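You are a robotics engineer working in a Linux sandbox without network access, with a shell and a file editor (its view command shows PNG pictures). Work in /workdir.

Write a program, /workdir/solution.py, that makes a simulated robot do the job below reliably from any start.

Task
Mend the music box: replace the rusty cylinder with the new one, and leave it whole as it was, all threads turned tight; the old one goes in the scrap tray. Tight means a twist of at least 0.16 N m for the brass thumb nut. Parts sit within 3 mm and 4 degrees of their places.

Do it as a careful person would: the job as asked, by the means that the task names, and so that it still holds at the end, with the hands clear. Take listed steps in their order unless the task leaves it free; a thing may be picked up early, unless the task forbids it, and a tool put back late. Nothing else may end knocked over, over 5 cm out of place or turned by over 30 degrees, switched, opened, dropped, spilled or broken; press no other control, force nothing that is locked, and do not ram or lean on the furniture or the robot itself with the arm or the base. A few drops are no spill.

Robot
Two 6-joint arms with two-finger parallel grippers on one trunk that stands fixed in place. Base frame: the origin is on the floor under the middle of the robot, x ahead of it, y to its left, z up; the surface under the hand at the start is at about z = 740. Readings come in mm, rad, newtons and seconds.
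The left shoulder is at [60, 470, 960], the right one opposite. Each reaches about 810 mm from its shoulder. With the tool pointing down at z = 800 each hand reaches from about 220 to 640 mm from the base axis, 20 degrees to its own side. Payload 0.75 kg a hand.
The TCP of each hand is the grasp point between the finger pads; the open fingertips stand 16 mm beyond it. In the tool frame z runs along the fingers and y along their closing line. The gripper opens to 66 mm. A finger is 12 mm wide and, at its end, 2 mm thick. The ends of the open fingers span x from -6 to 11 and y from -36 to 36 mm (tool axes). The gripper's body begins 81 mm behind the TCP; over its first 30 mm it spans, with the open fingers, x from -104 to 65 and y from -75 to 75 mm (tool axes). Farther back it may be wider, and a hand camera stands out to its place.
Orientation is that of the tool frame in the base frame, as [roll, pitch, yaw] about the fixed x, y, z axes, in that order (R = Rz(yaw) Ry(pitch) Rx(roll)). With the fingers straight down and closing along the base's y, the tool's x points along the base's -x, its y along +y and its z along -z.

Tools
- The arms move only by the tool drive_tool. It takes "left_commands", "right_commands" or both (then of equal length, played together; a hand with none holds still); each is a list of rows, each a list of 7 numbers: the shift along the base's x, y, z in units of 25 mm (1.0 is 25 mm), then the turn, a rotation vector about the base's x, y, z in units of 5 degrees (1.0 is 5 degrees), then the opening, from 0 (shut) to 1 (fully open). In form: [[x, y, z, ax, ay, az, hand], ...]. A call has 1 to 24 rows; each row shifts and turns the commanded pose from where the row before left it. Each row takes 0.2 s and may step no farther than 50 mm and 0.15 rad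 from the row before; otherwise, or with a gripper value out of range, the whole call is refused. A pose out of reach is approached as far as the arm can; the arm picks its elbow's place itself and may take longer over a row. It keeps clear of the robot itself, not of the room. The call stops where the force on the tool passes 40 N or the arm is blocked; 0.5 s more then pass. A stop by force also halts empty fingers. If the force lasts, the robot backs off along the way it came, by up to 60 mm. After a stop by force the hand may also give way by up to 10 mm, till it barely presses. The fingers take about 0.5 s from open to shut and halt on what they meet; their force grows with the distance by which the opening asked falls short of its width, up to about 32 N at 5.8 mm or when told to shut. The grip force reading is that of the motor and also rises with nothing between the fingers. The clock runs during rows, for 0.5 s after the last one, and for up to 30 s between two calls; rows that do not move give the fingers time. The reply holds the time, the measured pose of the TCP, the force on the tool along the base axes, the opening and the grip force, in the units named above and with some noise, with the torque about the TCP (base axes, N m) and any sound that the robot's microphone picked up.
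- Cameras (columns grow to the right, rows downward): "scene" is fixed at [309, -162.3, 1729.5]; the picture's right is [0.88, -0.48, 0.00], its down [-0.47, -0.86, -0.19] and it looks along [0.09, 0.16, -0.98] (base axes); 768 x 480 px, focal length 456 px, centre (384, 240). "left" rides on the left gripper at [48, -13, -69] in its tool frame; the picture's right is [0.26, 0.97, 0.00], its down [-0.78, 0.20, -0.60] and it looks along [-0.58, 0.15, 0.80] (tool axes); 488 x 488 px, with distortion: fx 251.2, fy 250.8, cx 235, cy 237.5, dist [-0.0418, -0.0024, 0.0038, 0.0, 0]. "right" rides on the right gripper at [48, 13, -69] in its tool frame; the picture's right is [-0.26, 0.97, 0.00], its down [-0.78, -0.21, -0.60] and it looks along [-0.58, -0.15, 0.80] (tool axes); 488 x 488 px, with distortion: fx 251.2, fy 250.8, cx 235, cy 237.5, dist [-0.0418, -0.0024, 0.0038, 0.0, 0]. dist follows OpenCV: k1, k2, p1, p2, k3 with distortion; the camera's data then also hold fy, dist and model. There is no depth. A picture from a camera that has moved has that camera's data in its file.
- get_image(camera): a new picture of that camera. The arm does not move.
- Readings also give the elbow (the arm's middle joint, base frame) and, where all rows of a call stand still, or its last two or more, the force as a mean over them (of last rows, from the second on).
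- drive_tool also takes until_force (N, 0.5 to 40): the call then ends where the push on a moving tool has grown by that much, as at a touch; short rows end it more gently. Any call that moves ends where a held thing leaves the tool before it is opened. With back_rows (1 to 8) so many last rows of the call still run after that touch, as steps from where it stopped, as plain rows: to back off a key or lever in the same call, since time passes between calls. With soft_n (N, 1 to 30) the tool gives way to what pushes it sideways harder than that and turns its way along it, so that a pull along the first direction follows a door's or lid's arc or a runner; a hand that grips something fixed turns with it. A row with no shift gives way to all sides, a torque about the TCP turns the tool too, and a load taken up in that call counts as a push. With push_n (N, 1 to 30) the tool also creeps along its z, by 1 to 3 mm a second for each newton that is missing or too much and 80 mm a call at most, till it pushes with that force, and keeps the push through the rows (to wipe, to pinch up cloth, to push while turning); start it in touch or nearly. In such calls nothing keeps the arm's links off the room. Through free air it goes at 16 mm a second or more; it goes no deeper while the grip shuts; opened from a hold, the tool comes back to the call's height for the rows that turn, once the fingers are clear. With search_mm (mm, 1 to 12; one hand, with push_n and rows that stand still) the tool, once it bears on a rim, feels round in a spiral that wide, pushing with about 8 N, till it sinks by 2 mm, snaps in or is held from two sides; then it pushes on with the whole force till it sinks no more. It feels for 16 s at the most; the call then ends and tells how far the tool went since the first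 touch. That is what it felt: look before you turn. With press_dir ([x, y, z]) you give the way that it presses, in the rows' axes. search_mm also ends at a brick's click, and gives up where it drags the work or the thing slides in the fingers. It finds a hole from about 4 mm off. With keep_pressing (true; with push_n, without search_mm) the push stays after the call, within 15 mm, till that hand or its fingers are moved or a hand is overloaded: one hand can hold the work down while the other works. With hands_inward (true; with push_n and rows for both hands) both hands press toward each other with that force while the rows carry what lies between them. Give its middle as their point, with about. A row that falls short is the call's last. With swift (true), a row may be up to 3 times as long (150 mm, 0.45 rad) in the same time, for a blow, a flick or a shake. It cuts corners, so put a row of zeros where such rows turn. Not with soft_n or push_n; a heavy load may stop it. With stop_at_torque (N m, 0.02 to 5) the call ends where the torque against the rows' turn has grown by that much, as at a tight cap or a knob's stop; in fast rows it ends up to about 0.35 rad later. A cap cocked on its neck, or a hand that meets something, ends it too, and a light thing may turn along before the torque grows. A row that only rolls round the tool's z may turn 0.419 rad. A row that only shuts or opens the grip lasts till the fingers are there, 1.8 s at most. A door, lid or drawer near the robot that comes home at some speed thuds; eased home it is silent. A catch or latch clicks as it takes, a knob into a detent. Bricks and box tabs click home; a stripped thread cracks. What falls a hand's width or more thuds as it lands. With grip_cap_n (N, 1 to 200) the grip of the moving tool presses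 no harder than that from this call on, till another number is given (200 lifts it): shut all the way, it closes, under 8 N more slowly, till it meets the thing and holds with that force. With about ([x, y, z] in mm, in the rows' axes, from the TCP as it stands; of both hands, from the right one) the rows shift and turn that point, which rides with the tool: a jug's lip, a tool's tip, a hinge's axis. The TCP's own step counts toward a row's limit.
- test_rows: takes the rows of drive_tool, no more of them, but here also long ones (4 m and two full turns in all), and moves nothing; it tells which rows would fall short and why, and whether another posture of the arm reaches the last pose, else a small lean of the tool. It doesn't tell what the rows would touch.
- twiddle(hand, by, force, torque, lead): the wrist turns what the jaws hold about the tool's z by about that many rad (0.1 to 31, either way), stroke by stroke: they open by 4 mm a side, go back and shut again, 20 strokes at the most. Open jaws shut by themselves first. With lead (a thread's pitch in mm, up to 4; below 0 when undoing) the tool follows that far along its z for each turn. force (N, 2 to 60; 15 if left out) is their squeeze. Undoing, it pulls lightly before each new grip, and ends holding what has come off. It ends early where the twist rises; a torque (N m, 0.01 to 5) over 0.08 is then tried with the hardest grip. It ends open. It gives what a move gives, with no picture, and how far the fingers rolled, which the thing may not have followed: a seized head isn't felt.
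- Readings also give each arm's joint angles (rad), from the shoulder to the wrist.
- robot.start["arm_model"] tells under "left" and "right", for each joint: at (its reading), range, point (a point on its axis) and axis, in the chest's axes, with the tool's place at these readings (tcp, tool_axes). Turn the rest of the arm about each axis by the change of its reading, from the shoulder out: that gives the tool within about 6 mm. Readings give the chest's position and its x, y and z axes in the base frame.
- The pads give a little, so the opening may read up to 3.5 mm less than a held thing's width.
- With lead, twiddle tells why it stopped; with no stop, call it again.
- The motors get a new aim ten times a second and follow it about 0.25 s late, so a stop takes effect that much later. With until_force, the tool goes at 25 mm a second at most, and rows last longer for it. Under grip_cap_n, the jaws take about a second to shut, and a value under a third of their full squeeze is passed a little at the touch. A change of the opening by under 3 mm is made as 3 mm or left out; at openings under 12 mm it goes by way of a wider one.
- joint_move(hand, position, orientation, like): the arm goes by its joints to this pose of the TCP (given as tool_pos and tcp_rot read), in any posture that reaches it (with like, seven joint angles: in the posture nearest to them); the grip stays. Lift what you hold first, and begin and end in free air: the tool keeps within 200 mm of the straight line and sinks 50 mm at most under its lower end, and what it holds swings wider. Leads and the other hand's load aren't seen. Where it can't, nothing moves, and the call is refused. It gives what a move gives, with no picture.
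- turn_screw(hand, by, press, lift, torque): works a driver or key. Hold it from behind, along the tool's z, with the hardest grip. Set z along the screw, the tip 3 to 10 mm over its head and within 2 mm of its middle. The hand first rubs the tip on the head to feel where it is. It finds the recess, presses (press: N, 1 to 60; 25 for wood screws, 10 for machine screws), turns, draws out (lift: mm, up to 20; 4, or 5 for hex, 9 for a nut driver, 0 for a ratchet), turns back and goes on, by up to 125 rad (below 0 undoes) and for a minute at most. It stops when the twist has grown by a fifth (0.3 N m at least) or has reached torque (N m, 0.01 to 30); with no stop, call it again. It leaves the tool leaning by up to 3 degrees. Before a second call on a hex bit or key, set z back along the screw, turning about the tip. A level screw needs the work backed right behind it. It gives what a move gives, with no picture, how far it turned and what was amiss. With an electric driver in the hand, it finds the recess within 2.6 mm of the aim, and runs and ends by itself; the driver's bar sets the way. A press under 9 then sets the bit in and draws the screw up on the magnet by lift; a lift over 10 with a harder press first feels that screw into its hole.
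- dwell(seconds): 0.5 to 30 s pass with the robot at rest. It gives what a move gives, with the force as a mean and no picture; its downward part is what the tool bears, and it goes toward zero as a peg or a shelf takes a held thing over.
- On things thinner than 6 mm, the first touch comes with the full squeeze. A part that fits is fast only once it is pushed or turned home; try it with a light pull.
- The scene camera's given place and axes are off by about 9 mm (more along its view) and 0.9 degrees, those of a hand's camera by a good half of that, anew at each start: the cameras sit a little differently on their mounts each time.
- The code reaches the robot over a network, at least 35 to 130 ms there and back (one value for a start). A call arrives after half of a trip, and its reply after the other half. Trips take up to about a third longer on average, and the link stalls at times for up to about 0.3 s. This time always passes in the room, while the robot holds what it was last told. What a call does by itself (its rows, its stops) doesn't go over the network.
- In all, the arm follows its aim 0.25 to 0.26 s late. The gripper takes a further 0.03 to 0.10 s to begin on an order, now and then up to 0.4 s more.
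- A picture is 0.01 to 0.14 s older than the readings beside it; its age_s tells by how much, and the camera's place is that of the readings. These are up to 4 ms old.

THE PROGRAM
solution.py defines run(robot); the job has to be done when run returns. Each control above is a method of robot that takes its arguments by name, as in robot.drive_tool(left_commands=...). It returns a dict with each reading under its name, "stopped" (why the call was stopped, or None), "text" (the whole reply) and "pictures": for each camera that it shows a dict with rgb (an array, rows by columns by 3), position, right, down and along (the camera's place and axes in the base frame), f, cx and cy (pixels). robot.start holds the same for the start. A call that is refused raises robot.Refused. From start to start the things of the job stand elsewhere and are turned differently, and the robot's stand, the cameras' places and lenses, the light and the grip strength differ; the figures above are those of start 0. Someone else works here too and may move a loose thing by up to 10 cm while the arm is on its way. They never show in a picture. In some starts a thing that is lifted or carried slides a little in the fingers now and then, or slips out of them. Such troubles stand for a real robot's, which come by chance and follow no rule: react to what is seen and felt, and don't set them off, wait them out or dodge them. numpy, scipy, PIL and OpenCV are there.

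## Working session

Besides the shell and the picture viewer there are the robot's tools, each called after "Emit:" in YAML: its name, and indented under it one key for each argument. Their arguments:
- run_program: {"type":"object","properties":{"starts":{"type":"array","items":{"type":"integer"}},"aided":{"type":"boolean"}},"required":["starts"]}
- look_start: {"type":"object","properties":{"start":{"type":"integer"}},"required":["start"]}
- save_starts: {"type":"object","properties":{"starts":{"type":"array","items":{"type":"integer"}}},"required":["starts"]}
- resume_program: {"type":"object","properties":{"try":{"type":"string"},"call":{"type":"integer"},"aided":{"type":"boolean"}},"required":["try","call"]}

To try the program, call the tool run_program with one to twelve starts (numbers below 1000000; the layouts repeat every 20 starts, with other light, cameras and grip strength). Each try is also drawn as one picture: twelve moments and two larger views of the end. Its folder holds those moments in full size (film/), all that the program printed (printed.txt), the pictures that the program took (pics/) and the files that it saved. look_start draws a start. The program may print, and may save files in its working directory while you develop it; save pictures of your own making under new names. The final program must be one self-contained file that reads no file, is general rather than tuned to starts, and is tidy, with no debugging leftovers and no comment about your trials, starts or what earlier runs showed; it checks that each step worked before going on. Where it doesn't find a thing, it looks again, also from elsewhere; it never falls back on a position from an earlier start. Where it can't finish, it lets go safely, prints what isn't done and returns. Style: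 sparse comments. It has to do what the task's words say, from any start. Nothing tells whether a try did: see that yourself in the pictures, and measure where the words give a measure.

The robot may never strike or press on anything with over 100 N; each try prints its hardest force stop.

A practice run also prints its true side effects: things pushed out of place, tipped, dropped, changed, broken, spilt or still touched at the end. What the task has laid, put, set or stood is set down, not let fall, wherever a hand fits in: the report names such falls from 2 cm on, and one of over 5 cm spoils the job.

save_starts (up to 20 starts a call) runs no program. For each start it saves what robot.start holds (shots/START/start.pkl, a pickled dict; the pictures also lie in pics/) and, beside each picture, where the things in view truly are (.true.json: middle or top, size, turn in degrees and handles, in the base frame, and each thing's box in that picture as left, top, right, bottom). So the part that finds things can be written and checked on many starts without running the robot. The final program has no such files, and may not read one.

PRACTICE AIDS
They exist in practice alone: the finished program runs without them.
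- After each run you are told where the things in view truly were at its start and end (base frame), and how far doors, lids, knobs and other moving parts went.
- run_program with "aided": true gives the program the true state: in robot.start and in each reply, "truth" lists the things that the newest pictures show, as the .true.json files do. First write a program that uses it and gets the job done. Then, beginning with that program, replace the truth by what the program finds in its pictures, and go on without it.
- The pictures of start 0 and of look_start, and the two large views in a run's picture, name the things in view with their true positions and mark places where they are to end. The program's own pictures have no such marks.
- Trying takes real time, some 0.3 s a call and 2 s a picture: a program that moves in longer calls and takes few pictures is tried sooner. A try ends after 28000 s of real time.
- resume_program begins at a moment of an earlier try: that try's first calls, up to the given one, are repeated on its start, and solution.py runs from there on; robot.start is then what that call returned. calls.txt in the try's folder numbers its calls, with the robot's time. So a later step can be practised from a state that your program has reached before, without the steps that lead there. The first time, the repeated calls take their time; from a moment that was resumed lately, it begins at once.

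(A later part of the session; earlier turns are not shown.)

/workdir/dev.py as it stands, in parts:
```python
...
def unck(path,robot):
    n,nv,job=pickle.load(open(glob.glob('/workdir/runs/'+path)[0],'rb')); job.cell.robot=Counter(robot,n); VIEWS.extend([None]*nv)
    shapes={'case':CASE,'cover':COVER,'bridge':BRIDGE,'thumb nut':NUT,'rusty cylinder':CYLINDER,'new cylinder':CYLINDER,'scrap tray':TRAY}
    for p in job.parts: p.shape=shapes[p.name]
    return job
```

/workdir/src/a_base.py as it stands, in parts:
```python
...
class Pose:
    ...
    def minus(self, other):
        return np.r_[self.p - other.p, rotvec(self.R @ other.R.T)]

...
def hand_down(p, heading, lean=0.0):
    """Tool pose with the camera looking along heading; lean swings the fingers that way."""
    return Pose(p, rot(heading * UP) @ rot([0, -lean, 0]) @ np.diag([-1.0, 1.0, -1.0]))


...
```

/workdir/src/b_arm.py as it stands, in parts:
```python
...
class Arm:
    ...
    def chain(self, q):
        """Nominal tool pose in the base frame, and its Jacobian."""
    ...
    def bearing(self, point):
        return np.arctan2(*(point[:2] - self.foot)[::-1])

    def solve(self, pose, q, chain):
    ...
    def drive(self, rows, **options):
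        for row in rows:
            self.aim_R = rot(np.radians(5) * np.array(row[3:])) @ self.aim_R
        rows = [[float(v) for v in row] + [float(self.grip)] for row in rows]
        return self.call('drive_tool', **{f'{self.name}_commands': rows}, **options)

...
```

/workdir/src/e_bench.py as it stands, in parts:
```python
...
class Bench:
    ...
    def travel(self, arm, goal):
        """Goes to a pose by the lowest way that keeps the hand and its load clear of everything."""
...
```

```bash
cd /workdir; cat src/f_job.py; cat dev.py; cat solution.py; cat show.py
```

```text
CYLINDER_BED = CYLINDER_SEAT * Pose(R=rot([-0.56, 0, 0]))
STROKE = 5.3


def cylinder_grips(shifts=(0, -10, 10, -20, 20)):
    return [(abs(x) / 10, hand_down((2 + x, 0, 11), heading)) for x in shifts for heading in (0, np.pi)]


def bridge_grips(leans):
    return [(5 * abs(lean), Pose((0, 0, 19.5)) * backed(hand_down((0, 0, 0), heading, lean), 7.5))
            for heading in (0, np.pi) for lean in leans]


class Job(Bench):
    def survey(self):
        left, right = self.cell.arms
        self.overviews = self.cell.locate()
        self.find(right, self.tray, np.array([0, -230, MAT_Z]), 220)
        self.find(right, self.new, np.array([0, -230, MAT_Z]), 220, [VIEWS[-1]])
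        self.retire(right)
        self.find(left, self.cover, np.array([20, 100, MAT_Z + 100]), 200)
        views = self.look_at(left, self.cover.pose((0, 0, 60)), 200)
        self.accept(self.cover, self.fit(self.cover, views, self.cover.pose, self.cover.spread(5)))
        under = self.cover.pose * COVER_SEAT.inv()
        fits = [self.fit(self.case, views, flat(*under.p[:2], MAT_Z, under.yaw + turn), self.case.spread(1.5))
                for turn in (0, np.pi)]
        self.case.set(max(fits, key=lambda f: f.share).pose)
        for part, seat in zip((self.cover, self.bridge, self.old, *self.nuts),
                              (COVER_SEAT, BRIDGE_SEAT, CYLINDER_BED, *NUT_SEATS)):
            part.set(self.case.pose * seat, self.case)
        self.arm, self.helper = left, right
        self.home = self.case.pose

    def plan(self):
        """Chooses where the case is to stand for the work, and keeps the way there free."""
        tools = [seat * hand_down((0, 0, 26), 0) for seat in NUT_SEATS] + [CYLINDER_BED * cylinder_grips()[0][1]]
        things = self.things(*self.group(self.case))
        corners = np.array(list(itertools.product((-119, 143), (-60, 60), [0])))

        def cost(shift):
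            stretch = max(self.arm.stretch(self.home.moved(shift) * tool) for tool in tools)
            across = abs(shift @ self.home.R[:, 1])
            return (max(stretch - 540, 0) / 4) ** 2 + np.linalg.norm(shift) * 0.5 + across * 0.3 + 40 * shift.any()

        for shift in sorted(np.array(list(itertools.product(range(-180, 181, 10), range(-180, 181, 10), [0]))), key=cost):
            way = [(CASE, self.home.moved(shift * t)) for t in np.linspace(0, 1, 7)]
            on_board = off_mat(way[-1][1](corners)).max() < 0
            room = min(12, clearance(way[:1], things) - 0.5)
            if not shift.any() or on_board and clearance(way, things) > room:
                break
        self.stand = self.home.moved(shift)
        self.way = way

    def relay_spot(self, part):
        """A place for a cylinder that both hands reach."""
        holds = [(arm, [grip for _, grip in cylinder_grips([0])]) for arm in self.cell.arms]
        near = (self.arm.foot + self.helper.foot) / 2 + (200, 0)
        return self.free_spot(part, near, np.pi / 8 * np.arange(-3, 5), holds)

    def knob_grips(self):
        out = self.arm.bearing(self.cover.pose.p) - self.cover.pose.yaw
        return [(6 * lean + abs(turn), Pose((0, 0, 87.7)) * backed(hand_down((0, 0, 0), out + turn, lean), 3.3))
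                for lean in (0, 0.12, 0.24, 0.36, 0.48) for turn in (0, -0.5, 0.5)]

    def park(self, part, near, keep_free=()):
        """Puts a part aside, out of the way of the work to come."""
        at_cylinder = self.stand * CYLINDER_BED * cylinder_grips()[0][1]
        keep_free = [*keep_free, (hand_shape(50), at_cylinder)]
        turns = 0.4 * np.arange(-4, 5) if part.period else [0]
        self.put(self.arm, part, self.free_spot(part, near, turns, [(self.arm, [part.local.inv()])], keep_free))

    def take_cover_off(self):
        self.pick(self.arm, self.cover, self.knob_grips(), rise=80)
        self.park(self.cover, np.array([20, MAT_CENTRE[1] + MAT_HALF[1] + 70]), self.way)

    def slide_case(self, goal):
        """Draws the case over the board by its bridge."""
        for _ in range(3):
            shift = goal.p - self.case.pose.p
            if np.linalg.norm(shift) < 10:
                return
            self.reach_for(self.arm, self.bridge, bridge_grips((0, 0.15, -0.15, 0.3, -0.3, 0.45, -0.45)),
                           [goal * BRIDGE_SEAT])
            if self.close(self.arm, self.bridge):
                start, case = self.arm.pose, self.case.pose
                end = start.moved(np.r_[goal.p[:2] - case.p[:2], 0])
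                self.arm.move(end, step=6.0, loaded=True)
                self.arm.relax()
                self.case.set(case.moved(np.r_[(self.arm.pose.p - start.p)[:2], 0]))
            self.let_go(self.arm, self.bridge, carrier=self.case)
            self.arm.grip = 1.0
            self.arm.move(self.within_reach(self.arm, self.arm.pose, 25))
            self.track(self.arm, self.case, 8.0)

    def wrist_at(self, point, angle):
        """The upright tool at a point, turned so that the last joint stands at this angle."""
        tool = hand_down(point, self.arm.bearing(point))
        q = self.arm.joints_for(tool)
        if q is None:
            raise Failed('a thumb nut is out of reach')
        return hand_down(point, self.arm.bearing(point) + angle - q[5])

    def nut_height(self, nut, seat):
        """Looks how far a nut on its stud stands above its seat."""
        view = self.arm.look()
        self.accept(self.case, self.fit(self.case, [view], self.case.pose, self.case.spread(1.5)), 0.3)
        fit = self.fit(nut, [view], nut.pose, (0.5, 0.5, 2.0, 0, 0, 0))
        height = fit.pose.p[2] - (self.case.pose * seat).p[2]
        nut.local = seat.raised(height)
        return height

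    def regrip(self, nut, seat, angle):
        """Lets go of a nut on its stud, winds the wrist back and takes it again."""
        arm = self.arm
        arm.set_grip(nut.opening)
        arm.roll(angle - arm.q[5])
        height = self.nut_height(nut, seat)
        arm.settle(self.wrist_at(nut.pose((0, 0, 26)), angle), (0.5, 0.5, 1.2, 0.012, 0.012, 1), 4)
        if not self.close(arm, nut):
            raise Failed('the fingers do not close on a thumb nut')
        return height

    def unscrew(self, nut, seat):
        arm = self.arm
        self.reach_for(arm, nut, [(0, nut.pose.inv() * self.wrist_at(nut.pose((0, 0, 26)), -STROKE / 2))])
        for stroke in range(14):
            height = self.regrip(nut, seat, -STROKE / 2)
            arm.roll(STROKE)
            nut.local = seat.raised(min(height + STROKE / 2 / np.pi, 6.5))
            if height > 5.0:
                start = arm.pose
                if self.creep(arm, start.raised(4), 2.0, 0.0) < 1.5:
                    nut.set(nut.pose.raised(arm.pose.p[2] - start.p[2]), arm)
                    self.lift(arm, 20)
                    return self.park(nut, nut.pose.p + (0, 140, 0))
                arm.move(start)
        raise Failed('a thumb nut does not come off')

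    def take_bridge_off(self):
        self.pick(self.arm, self.bridge, bridge_grips([0]), rise=30)
        self.park(self.bridge, self.bridge.pose.p + (0, 140, 0))

    def scrap_old(self):
        self.pick(self.arm, self.old, cylinder_grips([0]), rise=40)
        self.put(self.arm, self.old, self.relay_spot(self.old))
        self.retire(self.arm)
        self.pick(self.helper, self.old, cylinder_grips())
        beds = [self.tray.pose * flat(x, y, 18.3, yaw) for x in (0, -15, 15) for y in (0, -12, 12) for yaw in (0, np.pi)]
        bed = min(beds, key=lambda b: self.effort(self.helper, self.old, b * self.old.local.inv(), 38)
                  + np.linalg.norm(b.p[:2] - self.tray.pose.p[:2]) / 10 + 0.1 * abs(wrap(b.yaw - self.old.pose.yaw)))
        self.put(self.helper, self.old, bed)

    def fetch_new(self):
        self.pick(self.helper, self.new, cylinder_grips())
        self.put(self.helper, self.new, self.relay_spot(self.new))
        self.retire(self.helper)

    def fit_new(self):
        self.pick(self.arm, self.new, cylinder_grips([0]), [self.case.pose * CYLINDER_BED])
        done = self.seat(self.arm, self.new, CYLINDER_BED, 19, 45)
        self.let_go(self.arm, self.new, self.case.pose * CYLINDER_BED, self.case)
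        return done

    def fit_bridge(self):
        self.pick(self.arm, self.bridge, bridge_grips([0]), [self.case.pose * BRIDGE_SEAT])
        done = self.seat(self.arm, self.bridge, BRIDGE_SEAT, 13, 30)
        self.let_go(self.arm, self.bridge, self.case.pose * BRIDGE_SEAT, self.case)
        return done
# development loader: executes src/*.py in one namespace
import glob,os,pickle,numpy as np
np.set_printoptions(precision=2,suppress=True,linewidth=200)
for _f in sorted(glob.glob('/workdir/src/*.py')):
    exec(compile(open(_f).read(),_f,'exec'),globals())
VIEWS=[]
_look=Arm.look
def _dlook(self,tag=''):
    v=_look(self); v.tag=tag; v.hand=self.name; VIEWS.append(v)
    d={k:x for k,x in v.__dict__.items() if k not in ('smooth','light','free')}
    os.makedirs('views',exist_ok=True); pickle.dump(d,open('views/%03d.pkl'%(len(VIEWS)-1),'wb'))
    return v
Arm.look=_dlook
def loadview(f):
    v=View.__new__(View); v.__dict__.update(pickle.load(open(f,'rb')))
    v.smooth=cv2.GaussianBlur(v.rgb.astype(np.float32),(0,0),0.8); v.light=cv2.GaussianBlur(v.smooth.mean(2),(0,0),6)+20; v.free=np.ones(v.rgb.shape[:2],bool); v.mask_fingers(); return v
def deg(d): return np.r_[d[:3],np.degrees(d[3:])]
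def truth_mat(truth):
    b=[x for x in truth if 'board' in x['name']][0]
    B=flat(*b['centre'][:2],0,np.radians(b['yaw']+90))*Pose((0,-10,0))
    out={}
    for x in truth:
        if 'centre' in x: out.setdefault(x['name'],B.inv()*flat(*x['centre'],np.radians(x['yaw'])))
    return B,out
def save(a,path):
    cv2.imwrite(path,np.ascontiguousarray(a[...,::-1]))

def overlay(v,items,scale=2,crop=None,gamma=0.7):
    im=cv2.resize((255*(v.rgb/255.)**gamma).astype(np.uint8),None,fx=scale,fy=scale,interpolation=cv2.INTER_CUBIC)
    allp=[]
    for i,(sh,po) in enumerate(items):
        s=Sighting(v,sh,po,items[:i]+items[i+1:],1)
        for u in (s.uv+0.5)*scale-0.5:
            cv2.circle(im,(int(round(u[0]*16)),int(round(u[1]*16))),12,[(0,255,0),(255,0,255),(0,255,255),(255,0,0)][i%4],-1,cv2.LINE_AA,4)
    if crop is not None:
        c=(v.project(crop[0])*scale).astype(int); h=crop[1]
        im=cv2.copyMakeBorder(im,h,h,h,h,0); c=np.clip(c,0,int(488*scale)); im=im[c[1]:c[1]+2*h,c[0]:c[0]+2*h]
    return im
def sheet(ims,cols,path='/workdir/v/o1.png'):
    ims=list(ims)+[np.zeros_like(ims[0])]*(-len(ims)%cols)
    save(np.vstack([np.hstack(ims[i:i+cols]) for i in range(0,len(ims),cols)]),path)
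class Counter:
    def __init__(s,robot,n=0): s._r=robot; s.n=n; s.start=robot.start; s.Refused=robot.Refused; s.log=[]
    def __getattr__(s,k):
        f=getattr(s._r,k)
        def g(**a):
            s.n+=1; r=f(**a)
            if 'truth' in r: s.truth=r['truth']
            return r
        return g
def checkpoint(name,cell,*state):
    r=cell.robot; rd=cell.reading; cell.robot=None; cell.reading={k:v for k,v in rd.items() if k!='pictures'}
    pickle.dump((r.n,len(VIEWS),cell,state),open(f'ck_{name}.pkl','wb')); cell.robot=r; cell.reading=rd
    print(f'== checkpoint {name} call {r.n} t {rd["t"]}')
def restore(path,robot):
    n,nv,cell,state=pickle.load(open('/workdir/runs/'+path,'rb')); cell.robot=Counter(robot,n); VIEWS.extend([None]*nv)
    return (cell,)+state

# ---- logging hooks
LOG=[]
def _wrap(cls,name,post=None,pre=None):
    f=getattr(cls,name)
    def g(self,*a,**k):
        if pre: pre(self,*a,**k)
        r=f(self,*a,**k)
        if post: post(self,r,*a,**k)
        return r
    setattr(cls,name,g)
def _fitlog(self,r,part,views,guess,spread,axes=None):
    d=deg(r.pose.minus(guess))
    print('   fit v%d %-8s s%.1f share %.2f n %3d d %5.1f %5.1f %5.1f | %5.1f %5.1f %5.1f'%(len(VIEWS)-1,part.name[:8],spread[0],r.share,r.count,*d))
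_wrap(Bench,'fit',_fitlog)
def _calllog(self,r,method,**k):
    p=self.pose; F=r[self.name+'_force']; T=r[self.name+'_torque']
    rows=k.get(self.name+'_commands',[])
    print('  c%d t%.0f %s n%d p %6.1f %6.1f %6.1f tilt %.1f q5 %5.2f op %.1f F %5.1f %5.1f %5.1f Tz %5.2f %s'%(self.cell.robot.n,r['t'],self.name[0],len(rows),*p.p,180-np.degrees(p.tilt),self.q[5],self.opening,*F,T[2],r['stopped'] or ''))
_wrap(Arm,'call',_calllog)
for _n in ('travel','reach_for','pick','put','seat','creep','find','let_go','lift'):
    _wrap(Bench,_n,pre=lambda self,arm,*a,_n=_n,**k: print(' >',_n,arm.name[0],*[getattr(x,'name',None) or (np.round(x.p,1) if isinstance(x,Pose) else '') for x in a]))
_wrap(Bench,'creep',post=lambda s,r,*a,**k: print(' < creep left %.1f'%r))
_wrap(Arm,'settle',post=lambda s,r,pose,*a,**k: print(' < settle',r,deg(pose.minus(s.pose))))
_wrap(Arm,'look',post=lambda s,v,*a,**k: print('  look v%d grid %d %.2f'%(len(VIEWS)-1,*v.stat[:2]),deg(v.stat[2])))
def ck(name,job):
    cell=job.cell; r=cell.robot; rd=cell.reading; cell.robot=None; cell.reading={k:v for k,v in rd.items() if k!='pictures'}
    pickle.dump((r.n,len(VIEWS),job),open(f'ck_{name}.pkl','wb')); cell.robot=r; cell.reading=rd
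    print(f'== checkpoint {name} call {r.n} t {rd["t"]}')
def unck(path,robot):
    n,nv,job=pickle.load(open(glob.glob('/workdir/runs/'+path)[0],'rb')); job.cell.robot=Counter(robot,n); VIEWS.extend([None]*nv)
    shapes={'case':CASE,'cover':COVER,'bridge':BRIDGE,'thumb nut':NUT,'rusty cylinder':CYLINDER,'new cylinder':CYLINDER,'scrap tray':TRAY}
    for p in job.parts: p.shape=shapes[p.name]
    return job
import sys; sys.path.insert(0,'/workdir')
from dev import *
def run(robot):
    j=Job(Counter(robot))
    j.survey(); j.plan(); print('shift',j.stand.p-j.home.p); ck('survey',j)
    j.take_cover_off(); ck('open',j)
    j.slide_case(j.stand); ck('slid',j)
    j.unscrew(j.nuts[0],NUT_SEATS[0]); ck('nut0',j)
import sys
from dev import *
run=sys.argv[1]; fs=sorted(glob.glob(f'/workdir/runs/{run}*/views/*.pkl'))
idx=[int(a) for a in sys.argv[4:]]
if idx: fs=[f for f in fs if int(f[-7:-4]) in idx] if min(idx)>=0 else fs[idx[0]:]
cols=int(sys.argv[2]); sc=float(sys.argv[3]); ims=[]
for f in fs:
    v=loadview(f); im=cv2.resize((255*(v.rgb/255.)**.75).astype(np.uint8),None,fx=sc,fy=sc,interpolation=cv2.INTER_CUBIC if sc>1 else cv2.INTER_AREA)
    cv2.putText(im,f'{f[-7:-4]} {v.tag} {v.hand[0]}',(2,12),0,.45,(255,255,0)); ims.append(im)
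sheet(ims,cols)
```

View /workdir/start0/pics/000_scene.png

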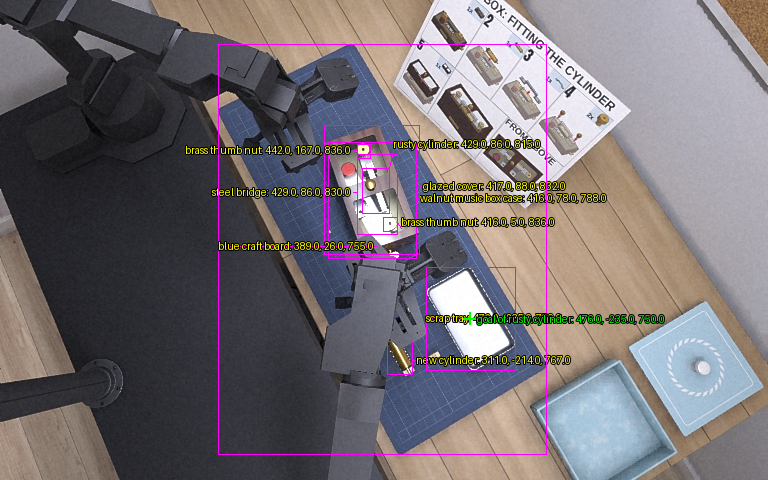

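```bash
cd /workdir; ls runs; ls runs/015_start118; sed -n 1,400p runs/015_start118/printed.txt | tail -n 150
```

```text
002_start0
003_start0
004_start0
004_start1
004_start11
004_start17
004_start2
004_start9
005_start2
006_start5
007_start5
008_start5
009_start5
010_start5
011_start0
011_start3
012_start100
012_start101
012_start102
012_start103
012_start104
012_start105
012_start106
012_start107
012_start108
012_start109
013_start118
014_start118
015_start118
calls.txt
ck_nut0.pkl
ck_open.pkl
ck_slid.pkl
ck_survey.pkl
film
film.png
pics
printed.txt
solution.py
views
  c86 t119 l n1 p  -35.0  236.1  844.9 tilt 0.3 q5 -1.82 op 11.5 F   1.8  -1.3   0.5 Tz -0.01 
  c87 t120 l n5 p  -35.8  237.3  845.6 tilt 1.4 q5 -1.84 op 11.5 F   8.1 -12.5  -1.5 Tz  0.12 
  c88 t121 l n1 p  -36.0  237.2  845.8 tilt 1.4 q5 -1.84 op 11.5 F   2.5  -1.0  -5.9 Tz -0.05 
 > let_go l bridge
  c89 t122 l n1 p  -37.1  237.5  845.8 tilt 1.1 q5 -1.83 op 30.4 F  -1.6   1.1  -1.0 Tz  0.03 
  c90 t124 l n5 p  -35.4  237.9  880.9 tilt 1.4 q5 -1.83 op 30.4 F   0.7   0.0  -3.3 Tz  0.00 
  c91 t125 l n2 p  -36.7  239.3  906.4 tilt 1.5 q5 -1.83 op 65.5 F   0.5   0.1  -2.3 Tz  0.03 
  look v16 grid 3873 0.99 [ 0.12 -0.32  0.02  0.04 -0.03  0.  ]
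   fit v16 case     s8.0 share 0.52 n 398 d   0.9  -1.1  -0.3 |   0.0   0.0  -0.0
== checkpoint slid call 92 t 124.9
 > reach_for l thumb nut 
 > travel l [ 23.2 293.6 908.3]
  c93 t127 l n8 p   24.4  293.8  908.6 tilt 0.1 q5 -2.65 op 65.5 F  -3.8   1.1  -0.8 Tz -0.02 
  look v17 grid 3983 0.98 [-0.35 -0.18  0.02  0.03 -0.09 -0.04]
   fit v17 case     s4.0 share 0.50 n 518 d   0.5   0.4   0.8 |   0.0   0.0   0.1
  c95 t129 l n5 p   23.4  293.3  873.4 tilt 0.2 q5 -2.66 op 44.5 F   1.2  -0.5   1.1 Tz -0.01 
  look v18 grid 3952 0.98 [-0.02  0.08 -0.08  0.01  0.06  0.01]
   fit v18 case     s2.0 share 0.50 n 405 d   1.0   0.2   0.6 |   0.0   0.0   0.4
  c97 t131 l n6 p   23.5  295.4  849.8 tilt 0.2 q5 -2.63 op 44.5 F   0.3  -0.4   1.4 Tz  0.01 
  c98 t132 l n1 p   23.3  294.5  850.2 tilt 0.1 q5 -2.64 op 44.5 F  -2.1   1.4   0.4 Tz  0.00 
  c99 t133 l n1 p   24.7  294.1  850.3 tilt 0.5 q5 -2.65 op 44.5 F   0.5  -0.5  -0.2 Tz -0.02 
  c100 t134 l n1 p   25.3  294.9  850.4 tilt 0.5 q5 -2.64 op 44.5 F   1.3  -0.3  -1.5 Tz -0.05 
  c101 t134 l n1 p   23.2  295.7  850.6 tilt 0.1 q5 -2.64 op 44.5 F  -0.1  -0.1  -0.6 Tz -0.03 
 < settle False [ 1.03 -0.92 -0.86 -0.11 -0.02  0.08]
  c102 t135 l n1 p   23.2  295.7  850.7 tilt 0.1 q5 -2.64 op 44.5 F  -0.4   0.5  -1.2 Tz -0.01 
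  c103 t136 l n1 p   23.0  294.8  850.6 tilt 0.2 q5 -2.65 op 44.5 F   1.5  -0.3  -0.8 Tz  0.02 
  look v19 grid 3632 0.96 [ 0.17  0.06 -0.09 -0.03  0.01  0.  ]
   fit v19 case     s1.5 share 0.50 n 355 d   0.0   0.3   0.1 |   0.0   0.0  -0.0
   fit v19 thumb nu s0.5 share 0.61 n 180 d  -0.5  -0.8  -0.2 |   0.0   0.0   0.0
  c105 t137 l n1 p   25.1  295.5  849.8 tilt 0.3 q5 -2.59 op 44.5 F  -1.5   0.8   0.5 Tz  0.01 
  c106 t138 l n2 p   24.4  294.3  849.6 tilt 0.4 q5 -2.73 op 44.5 F   2.1  -0.8  -0.6 Tz  0.00 
  c107 t139 l n1 p   23.8  294.9  849.7 tilt 0.1 q5 -2.60 op 44.5 F   1.0  -1.1  -0.5 Tz  0.03 
 < settle True [ 0.48  0.17 -0.02  0.07  0.04 -2.6 ]
  c108 t140 l n1 p   23.5  294.7  849.7 tilt 0.0 q5 -2.60 op 25.0 F   1.8  -1.0   0.2 Tz  0.02 
  c109 t143 l n14 p   23.5  294.5  850.5 tilt 0.3 q5  2.69 op 25.0 F   3.6  -2.0   0.4 Tz -0.05 
  c110 t144 l n1 p   23.3  295.2  850.2 tilt 0.2 q5  2.70 op 43.9 F   2.8  -2.1  -0.5 Tz  0.01 
  c111 t148 l n14 p   21.9  295.7  850.3 tilt 0.2 q5 -2.64 op 43.9 F  -2.2   2.0  -0.3 Tz -0.02 
  look v20 grid 3504 0.96 [ 0.27 -0.16  0.11  0.02  0.08 -0.01]
   fit v20 case     s1.5 share 0.48 n 342 d  -0.2   0.3  -0.0 |   0.0   0.0   0.0
   fit v20 thumb nu s0.5 share 0.60 n 180 d  -0.5  -0.7   0.0 |   0.0   0.0   0.0
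  c113 t148 l n1 p   23.4  295.0  850.3 tilt 0.3 q5 -2.77 op 43.9 F  -2.4   2.0  -0.9 Tz  0.00 
  c114 t150 l n2 p   26.0  295.2  850.6 tilt 1.0 q5 -2.54 op 43.9 F  -0.6   0.8  -0.2 Tz  0.03 
  c115 t151 l n5 p   23.2  295.4  850.8 tilt 0.3 q5 -2.86 op 43.9 F  -3.2   1.4   0.1 Tz  0.00 
  c116 t153 l n5 p   24.9  295.3  851.3 tilt 0.5 q5 -2.56 op 43.9 F  -1.8   1.2   0.2 Tz  0.02 
 < settle False [-0.77  0.18 -0.9   0.2   0.48 -4.93]
  c117 t154 l n1 p   24.9  294.8  851.3 tilt 0.5 q5 -2.56 op 24.7 F  -2.3   2.3   0.6 Tz -0.01 
  c118 t157 l n14 p   24.4  293.4  851.8 tilt 0.6 q5  2.73 op 24.7 F  -5.5   2.0  -0.1 Tz  0.00 
  c119 t158 l n1 p   26.0  294.1  852.1 tilt 0.8 q5  2.73 op 43.6 F  -1.3   0.1  -0.5 Tz  0.00 
  c120 t162 l n14 p   26.2  294.6  851.9 tilt 0.7 q5 -2.65 op 43.6 F  -1.3   0.6   0.1 Tz -0.01 
  look v21 grid 3844 0.97 [ 0.12 -0.07 -0.06  0.01  0.04  0.05]
   fit v21 case     s1.5 share 0.49 n 332 d   0.1   0.2   0.2 |   0.0   0.0   0.1
   fit v21 thumb nu s0.5 share 0.61 n 181 d  -0.4  -0.8   0.0 |   0.0   0.0   0.0
  c122 t162 l n1 p   23.3  295.6  851.8 tilt 0.1 q5 -2.69 op 43.6 F  -1.9   0.5   0.0 Tz -0.02 
  c123 t163 l n1 p   24.1  295.2  851.9 tilt 0.2 q5 -2.60 op 43.6 F  -0.3   0.6  -0.4 Tz  0.03 
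  c124 t164 l n1 p   23.3  295.7  852.1 tilt 0.2 q5 -2.57 op 43.6 F  -3.2   1.5   0.0 Tz  0.02 
  c125 t165 l n1 p   25.0  295.3  852.0 tilt 0.4 q5 -2.70 op 43.6 F  -0.6   0.5   0.2 Tz  0.01 
 < settle False [-0.91  0.41 -0.58 -0.02  0.41  2.95]
  c126 t166 l n1 p   25.2  295.2  852.2 tilt 0.5 q5 -2.70 op 24.5 F  -4.7   1.7  -0.5 Tz  0.06 
  c127 t169 l n14 p   24.6  293.5  852.8 tilt 0.6 q5  2.59 op 24.5 F  -1.8   0.4   1.8 Tz -0.03 
  c128 t170 l n1 p   25.0  293.9  852.8 tilt 0.8 q5  2.60 op 44.5 F  -0.6   0.6  -0.2 Tz  0.04 
  c129 t174 l n14 p   25.3  294.1  852.9 tilt 0.6 q5 -2.65 op 44.5 F  -0.7  -0.1   0.8 Tz -0.07 
  look v22 grid 3853 0.97 [-0.38  0.16  0.17  0.03  0.02  0.04]
   fit v22 case     s1.5 share 0.49 n 342 d   0.2   0.0  -0.0 |   0.0   0.0   0.1
   fit v22 thumb nu s0.5 share 0.60 n 181 d  -0.4  -0.9  -0.1 |   0.0   0.0   0.0
  c131 t175 l n2 p   24.2  297.9  853.2 tilt 0.2 q5 -2.52 op 44.5 F  -1.2   1.0  -0.9 Tz -0.02 
  c132 t176 l n2 p   22.2  294.2  848.6 tilt 0.6 q5 -2.66 op 44.5 F  -1.4   0.2   0.0 Tz -0.03 
  c133 t177 l n1 p   25.0  297.2  852.0 tilt 0.1 q5 -2.57 op 44.5 F   2.2  -1.6  -1.3 Tz  0.03 
  c134 t178 l n1 p   25.3  295.1  853.3 tilt 0.5 q5 -2.68 op 44.5 F  -0.2  -0.3  -0.6 Tz  0.00 
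 < settle False [-1.11  0.75 -1.05 -0.06  0.46  2.23]
  c135 t178 l n1 p   25.4  295.1  853.3 tilt 0.5 q5 -2.69 op 24.5 F   1.6  -0.6   0.4 Tz  0.01 
  c136 t182 l n14 p   24.4  293.3  854.1 tilt 0.6 q5  2.60 op 24.5 F   2.2  -0.1   0.8 Tz -0.01 
  c137 t183 l n1 p   24.5  293.8  854.2 tilt 0.6 q5  2.62 op 44.5 F  -1.9   1.2  -0.9 Tz -0.02 
  c138 t186 l n14 p   24.3  293.6  854.7 tilt 0.6 q5 -2.65 op 44.5 F  -1.6   0.9  -0.5 Tz  0.04 
  look v23 grid 3793 0.97 [ 0.08 -0.08  0.06 -0.01  0.02 -0.03]
   fit v23 case     s1.5 share 0.50 n 342 d  -0.0   0.0   0.0 |   0.0   0.0   0.0
   fit v23 thumb nu s0.5 share 0.61 n 178 d  -0.3  -0.8   0.2 |   0.0   0.0   0.0
  c140 t187 l n1 p   25.7  297.5  854.7 tilt 0.4 q5 -2.63 op 44.5 F  -1.6   1.0   1.2 Tz -0.04 
  c141 t188 l n1 p   22.7  294.9  853.4 tilt 0.3 q5 -2.66 op 44.5 F  -0.4   0.9   0.1 Tz  0.00 
  c142 t189 l n1 p   24.1  297.3  852.8 tilt 0.3 q5 -2.67 op 44.5 F  -1.7   0.8  -1.6 Tz  0.05 
  c143 t190 l n2 p   24.6  295.4  853.0 tilt 0.3 q5 -2.51 op 44.5 F  -1.1   0.1  -0.2 Tz -0.01 
 < settle False [-0.49  0.52  0.37  0.3  -0.08 -8.21]
  c144 t191 l n1 p   25.2  295.1  853.1 tilt 0.4 q5 -2.51 op 24.5 F  -1.3   1.1   0.4 Tz  0.01 
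  c145 t194 l n14 p   24.5  293.6  853.6 tilt 0.3 q5  2.79 op 24.5 F  -1.1   0.9   0.5 Tz -0.03 
  c146 t195 l n1 p   24.3  293.7  853.7 tilt 0.2 q5  2.80 op 44.5 F  -2.7   1.5  -0.2 Tz  0.01 
  c147 t199 l n14 p   24.2  294.1  853.6 tilt 0.5 q5 -2.64 op 44.5 F  -2.8   0.6  -0.3 Tz  0.01 
  look v24 grid 3697 0.97 [-0.03  0.13  0.04 -0.    0.02  0.05]
   fit v24 case     s1.5 share 0.49 n 348 d   0.0  -0.0  -0.0 |   0.0   0.0  -0.1
   fit v24 thumb nu s0.5 share 0.62 n 180 d  -0.3  -0.8  -0.1 |   0.0   0.0   0.0
  c149 t200 l n1 p   24.5  295.8  853.8 tilt 0.1 q5 -2.65 op 44.5 F  -2.0   0.6   0.6 Tz  0.07 
 < settle True [-0.29 -0.05  0.25 -0.09  0.05 -0.01]
  c150 t201 l n1 p   24.0  295.5  854.0 tilt 0.2 q5 -2.65 op 24.7 F  -0.1  -0.7  -0.1 Tz  0.00 
  c151 t204 l n14 p   24.2  294.6  854.6 tilt 0.3 q5  2.64 op 24.5 F  -0.4   0.1   1.4 Tz -0.01 
  c152 t205 l n1 p   25.0  296.2  854.5 tilt 0.3 q5  2.65 op 44.5 F  -0.5  -0.5   0.8 Tz  0.03 
  c153 t208 l n14 p   25.5  296.2  854.3 tilt 0.3 q5 -2.64 op 44.5 F  -0.3   0.4   0.1 Tz  0.03 
  look v25 grid 3797 0.97 [-0.14  0.08 -0.23  0.   -0.   -0.04]
   fit v25 case     s1.5 share 0.48 n 333 d  -0.3   0.3  -0.0 |   0.0   0.0   0.1
   fit v25 thumb nu s0.5 share 0.60 n 181 d  -0.3  -0.5   0.1 |   0.0   0.0   0.0
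  c155 t210 l n2 p   22.7  296.5  854.5 tilt 0.6 q5 -2.48 op 44.5 F  -1.5   0.1   0.2 Tz  0.00 
  c156 t211 l n2 p   25.2  295.3  854.5 tilt 0.3 q5 -2.71 op 44.5 F  -1.5   1.0  -0.3 Tz  0.02 
  c157 t212 l n2 p   23.4  295.8  854.4 tilt 0.3 q5 -2.51 op 44.5 F  -0.5   0.7  -0.7 Tz -0.06 
 < settle True [ 0.49  0.32  0.5  -0.12 -0.22 -8.04]
  c158 t213 l n1 p   23.4  295.6  854.4 tilt 0.2 q5 -2.51 op 24.5 F   0.3  -1.0   0.5 Tz -0.04 
  c159 t216 l n14 p   23.5  295.3  855.2 tilt 0.3 q5  2.79 op 24.5 F   0.7  -1.0   1.6 Tz  0.00 
 > creep l [ 23.5 295.3 859.2]  
  c160 t217 l n1 p   23.4  295.2  855.3 tilt 0.3 q5  2.80 op 24.5 F  -0.6   0.2  -9.0 Tz  0.01 
  c161 t218 l n1 p   23.4  295.2  855.4 tilt 0.4 q5  2.79 op 24.5 F   0.1  -1.1 -11.6 Tz  0.05 
  c162 t218 l n1 p   23.4  295.2  855.4 tilt 0.4 q5  2.79 op 24.5 F  -0.4  -0.5  -9.9 Tz  0.08 
 < creep left 3.8
  c163 t219 l n1 p   23.7  295.3  855.2 tilt 0.3 q5  2.79 op 24.5 F   0.0  -0.7   5.1 Tz  0.00 
  c164 t220 l n1 p   23.9  296.7  855.2 tilt 0.3 q5  2.79 op 44.5 F  -1.1   0.9  -1.2 Tz  0.02 
  c165 t224 l n14 p   24.2  297.1  855.0 tilt 0.2 q5 -2.65 op 44.5 F  -0.8   0.2  -0.5 Tz -0.03 
  look v26 grid 3720 0.96 [ 0.02 -0.21  0.09  0.03  0.    0.  ]
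   fit v26 case     s1.5 share 0.47 n 335 d  -0.1   0.2  -0.1 |   0.0   0.0   0.1
   fit v26 thumb nu s0.5 share 0.58 n 182 d  -0.2  -0.6   0.1 |   0.0   0.0   0.0
  c167 t224 l n1 p   22.5  296.9  855.0 tilt 0.8 q5 -2.72 op 44.5 F  -1.7   2.4  -1.3 Tz  0.00 
  c168 t225 l n1 p   23.4  295.9  855.5 tilt 0.4 q5 -2.64 op 44.5 F  -3.0   0.2  -0.1 Tz -0.03 
  c169 t226 l n1 p   24.1  296.2  855.0 tilt 0.3 q5 -2.73 op 44.5 F   0.8  -0.1   0.0 Tz  0.02 
 < settle True [-0.42  0.24  0.8  -0.28 -0.11  4.99]
  c170 t227 l n1 p   24.4  295.7  855.2 tilt 0.2 q5 -2.74 op 25.0 F  -0.7   0.6   0.0 Tz  0.03 
  c171 t231 l n14 p   24.2  294.7  855.9 tilt 0.2 q5  2.55 op 25.0 F  -0.4   0.8   0.7 Tz  0.00 
 > creep l [ 24.2 294.7 859.9]  
  c172 t232 l n1 p   23.6  295.0  858.1 tilt 0.4 q5  2.56 op 25.0 F   0.8   0.4  -1.5 Tz -0.03 
  c173 t232 l n1 p   23.4  295.0  856.8 tilt 0.4 q5  2.56 op 25.0 F   5.9  -3.0  -0.6 Tz -0.02 
  c174 t233 l n1 p   24.1  294.7  859.7 tilt 0.3 q5  2.55 op 25.0 F  -2.7   1.6  -0.8 Tz -0.01 
 < creep left 0.2
 > lift l 
  c175 t236 l n8 p   24.2  295.0  874.5 tilt 0.5 q5  2.56 op 25.0 F   0.1   0.4  -2.7 Tz  0.06 
  c176 t236 l n1 p   24.6  294.9  879.9 tilt 0.3 q5  2.55 op 25.0 F   0.6  -0.3  -3.2 Tz  0.01 
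 > put l thumb nut [ 70. 404. 746.]
 > travel l [ 70.4 402.3 789.6]
  c177 t239 l n8 p   71.4  401.7  881.3 tilt 0.1 q5  2.30 op 25.0 F  -3.7   0.6  -1.0 Tz  0.02 
  c178 t241 l n7 p   68.9  401.3  788.0 tilt 0.3 q5  2.29 op 25.0 F   0.7   0.0   0.8 Tz  0.03 
  look v27 grid 2415 0.91 [-0.55 -1.2  -0.03  0.59 -0.21  0.04]
   fit v27 thumb nu s2.0 share 0.59 n 158 d   0.2  -0.8  -0.6 |  -0.2  -0.7  -0.0
  c180 t243 l n5 p   70.9  404.0  780.3 tilt 0.6 q5  2.29 op 25.0 F  -3.9   0.8  -0.6 Tz  0.00 
 > creep l [ 70.6 403.  772.1]
  c181 t244 l n1 p   70.3  402.2  778.6 tilt 0.6 q5  2.29 op 25.0 F  -3.4   0.1   0.2 Tz -0.01 
  c182 t244 l n1 p   70.8  404.4  774.6 tilt 0.8 q5  2.29 op 25.0 F  -2.3   0.5   0.7 Tz  0.05 
  c183 t245 l n1 p   70.3  400.8  772.6 tilt 0.7 q5  2.29 op 25.0 F  -1.9   1.5   1.9 Tz -0.02 
  c184 t246 l n1 p   70.6  401.0  772.6 tilt 0.6 q5  2.27 op 25.0 F  -4.3   0.7   5.2 Tz  0.03 
  c185 t247 l n1 p   71.7  401.8  772.3 tilt 0.5 q5  2.30 op 25.0 F  -2.0  -2.2  13.7 Tz -0.01 
  c186 t248 l n1 p   71.6  401.9  772.3 tilt 0.6 q5  2.30 op 25.0 F   0.8  -2.1  11.3 Tz  0.02 
 < creep left 0.1
 > let_go l thumb nut [ 71.2 403.  746. ]
  c187 t249 l n1 p   71.6  408.0  770.7 tilt 0.8 q5  2.30 op 44.1 F   0.3   0.5   0.4 Tz  0.02 
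  c188 t250 l n5 p   72.5  407.0  804.5 tilt 1.2 q5  2.30 op 44.1 F   0.3   0.7  -2.4 Tz -0.02 
  c189 t251 l n2 p   73.6  406.6  829.4 tilt 0.9 q5  2.29 op 66.1 F   0.7  -0.2  -2.5 Tz -0.01 
  look v28 grid 2281 0.96 [ 0.37 -1.42 -0.08  0.54  0.26 -0.05]
   fit v28 thumb nu s4.0 share 0.60 n 169 d  -0.7  -0.2   0.3 |   0.0   0.0   0.0
== checkpoint nut0 call 190 t 251.3
```

```bash
cd /workdir; cat > solution.py <<'EOF'
import sys; sys.path.insert(0,'/workdir')
from dev import *
def run(robot):
    j=unck('015*/ck_nut0.pkl',robot); a=j.arm
    j.travel(a,hand_down((10,260,890),a.bearing(np.array([10,260.]))))
    log=[]
    qc=[a.q+DROOP+a.slack]
    def go(qs,tag):
        path=[a.chain(q)[0] for q in [qc[0]]+list(qs)]
        rows=[b.minus(c)/np.r_[[25.0]*3,[np.radians(5)]*3] for c,b in zip(path,path[1:])]
        a.drive(rows); qc[0]=qs[-1].copy(); log.append((tag,qc[0].copy(),a.q.copy(),a.cell.reading['left_joint angles'],a.cell.reading['left_force']))
    for n,s in ((32,1),(50,-1),(45,1)):
        for i in range(n): go([qc[0]+s*1e-3],'A')
    J=a.chain(a.q)[1]; dz=np.linalg.solve(J,np.r_[0,0,1,0,0,0]); print('dz',dz*1e3); print(J)
    base=qc[0].copy()
    for off in (0,0,0.5,1.0,1.5,-0.5,-1,0):
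        b=base+np.linalg.solve(J,np.r_[off,0,0,0,0,0])
        go([b+dz*z for z in (8,16,24,30)],'Bup')
        go([b+dz*z for z in (24,18,12,8,4,2,0)],'Bdn')
        for z in (-2,-4,-6): go([b+dz*z],'Bstep')
    for k in range(8):
        b=base+np.array([1,1,-1,1,1,1])*1e-3*k
        amp=FRICTION_BAND*np.linspace(1.8,0.7,22)[:,None]*np.array([1,-1]*11)[:,None]
        go(list(b+amp)+[b],'C')
    pickle.dump((log,J),open('log.pkl','wb'))
EOF
```

```text
(no output)
```

Emit:
resume_program:
  try: "015_start118"
  call: 190
  aided: true

```text
start 118: the program ran to its end; ended at 446 s after 176 calls; force stops 0; side effects: none; picture: runs/016_start118/film.png
truly, at the start (base frame, mm): walnut music box case middle [474.0, 114.0, 788.0], turned -132.0 degrees; new cylinder middle [372.0, -260.0, 767.0], turned -90.0 degrees; steel bridge middle [489.0, 113.0, 830.0], turned -132.0 degrees; glazed cover middle [481.0, 121.0, 832.0], turned -132.0 degrees; brass thumb nut middle [544.0, 175.0, 836.0], turned -132.0 degrees; brass thumb nut middle [435.0, 52.0, 836.0], turned -132.0 degrees; rusty cylinder middle [489.0, 114.0, 815.0], turned -132.0 degrees; scrap tray top [531.0, -241.0, 750.0], turned -118.0 degrees; blue craft board middle [451.0, -20.0, 755.0], turned -90.0 degrees; scrap tray middle [531.0, -241.0, 759.0], turned -118.0 degrees; music box leaflet middle [769.0, 45.0, 873.0], turned -95.0 degrees
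truly, at the end (base frame, mm): walnut music box case middle [399.0, 208.0, 788.0], turned -134.0 degrees; new cylinder middle [372.0, -260.0, 767.0], turned -90.0 degrees; steel bridge middle [415.0, 207.0, 830.0], turned -134.0 degrees; glazed cover middle [471.0, 494.0, 787.0], turned -177.0 degrees; brass thumb nut middle [519.0, 373.0, 759.0], turned 125.0 degrees; brass thumb nut middle [358.0, 149.0, 836.0], turned -134.0 degrees; rusty cylinder middle [415.0, 207.0, 815.0], turned -135.0 degrees; scrap tray top [531.0, -241.0, 750.0], turned -118.0 degrees; blue craft board middle [451.0, -20.0, 755.0], turned -90.0 degrees; scrap tray middle [531.0, -241.0, 759.0], turned -118.0 degrees; music box leaflet middle [769.0, 45.0, 873.0], turned -95.0 degrees
41 t385 l n1 p   -6.5  246.5  885.9 tilt 3.3 q5 -0.07 op 66.1 F   0.8  -0.9   1.5 Tz -0.04 
  c342 t386 l n1 p   -6.1  246.7  884.1 tilt 3.2 q5 -0.08 op 66.1 F   1.1  -1.3   1.3 Tz  0.01 
  c343 t387 l n1 p   -5.5  246.4  881.5 tilt 3.2 q5 -0.07 op 66.1 F   1.1  -0.4   2.1 Tz -0.02 
  c344 t388 l n4 p  -13.4  251.1  901.9 tilt 5.1 q5 -0.06 op 66.1 F   0.0  -0.4  -2.8 Tz  0.02 
  c345 t390 l n7 p   -8.9  248.1  888.6 tilt 3.2 q5 -0.07 op 66.1 F   0.3  -0.5   1.9 Tz -0.02 
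  c346 t391 l n1 p   -8.6  247.9  886.0 tilt 3.2 q5 -0.07 op 66.1 F   0.2  -0.2   1.8 Tz  0.02 
  c347 t392 l n1 p   -8.9  248.1  884.2 tilt 3.2 q5 -0.07 op 66.1 F   1.1  -0.5   1.6 Tz -0.03 
  c348 t392 l n1 p   -9.1  248.3  881.9 tilt 3.3 q5 -0.07 op 66.1 F   0.5   0.2   0.4 Tz -0.04 
  c349 t394 l n4 p  -11.7  250.1  902.4 tilt 5.1 q5 -0.06 op 66.1 F  -0.6   0.1  -2.5 Tz  0.02 
  c350 t396 l n7 p   -8.0  247.6  889.1 tilt 3.2 q5 -0.07 op 66.1 F   0.5   0.0   0.6 Tz -0.01 
  c351 t397 l n1 p   -8.1  247.4  887.3 tilt 3.3 q5 -0.07 op 66.1 F  -0.3   0.5   1.7 Tz  0.00 
  c352 t397 l n1 p   -8.7  247.8  885.2 tilt 3.2 q5 -0.07 op 66.1 F   1.0  -0.3   1.6 Tz  0.01 
  c353 t398 l n1 p   -8.1  247.7  883.8 tilt 3.3 q5 -0.07 op 66.1 F   0.6  -1.0   0.5 Tz  0.01 
  c354 t400 l n4 p  -11.6  249.4  903.5 tilt 5.1 q5 -0.06 op 66.1 F   0.1   0.2  -3.3 Tz  0.02 
  c355 t402 l n7 p   -7.4  246.8  889.4 tilt 3.3 q5 -0.07 op 66.1 F   0.7   0.4   1.1 Tz -0.03 
  c356 t402 l n1 p   -7.0  246.8  887.5 tilt 3.3 q5 -0.07 op 66.1 F   0.9  -0.6   2.2 Tz  0.00 
  c357 t403 l n1 p   -7.3  247.0  884.9 tilt 3.2 q5 -0.07 op 66.1 F   1.0  -0.6   2.2 Tz  0.03 
  c358 t404 l n1 p   -7.2  246.8  883.0 tilt 3.2 q5 -0.07 op 66.1 F   1.2  -0.4   0.8 Tz -0.01 
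  c359 t409 l n23 p   -9.8  247.2  879.6 tilt 3.9 q5 -0.07 op 66.1 F   1.8  -1.0  -1.5 Tz  0.00 
  c360 t414 l n23 p  -10.8  247.6  879.5 tilt 4.4 q5 -0.07 op 66.1 F   1.9  -0.9  -0.2 Tz -0.01 
  c361 t419 l n23 p  -10.6  246.5  880.3 tilt 4.2 q5 -0.07 op 66.1 F   2.3  -0.7   1.0 Tz -0.03 
  c362 t425 l n23 p  -11.9  246.9  880.0 tilt 4.7 q5 -0.07 op 66.1 F  -1.1   0.6  -1.5 Tz  0.00 
  c363 t430 l n23 p  -13.2  247.2  878.7 tilt 4.6 q5 -0.07 op 66.1 F  -1.0  -0.2  -2.0 Tz  0.03 
  c364 t435 l n23 p  -12.3  245.2  879.8 tilt 4.4 q5 -0.07 op 66.1 F   1.1  -1.1  -0.4 Tz  0.01 
  c365 t440 l n23 p  -10.8  244.6  882.6 tilt 4.1 q5 -0.07 op 66.1 F  -2.4   0.9   0.2 Tz  0.02 
  c366 t446 l n23 p  -11.1  244.6  880.9 tilt 4.4 q5 -0.07 op 66.1 F   0.0  -0.6  -1.2 Tz -0.03
```

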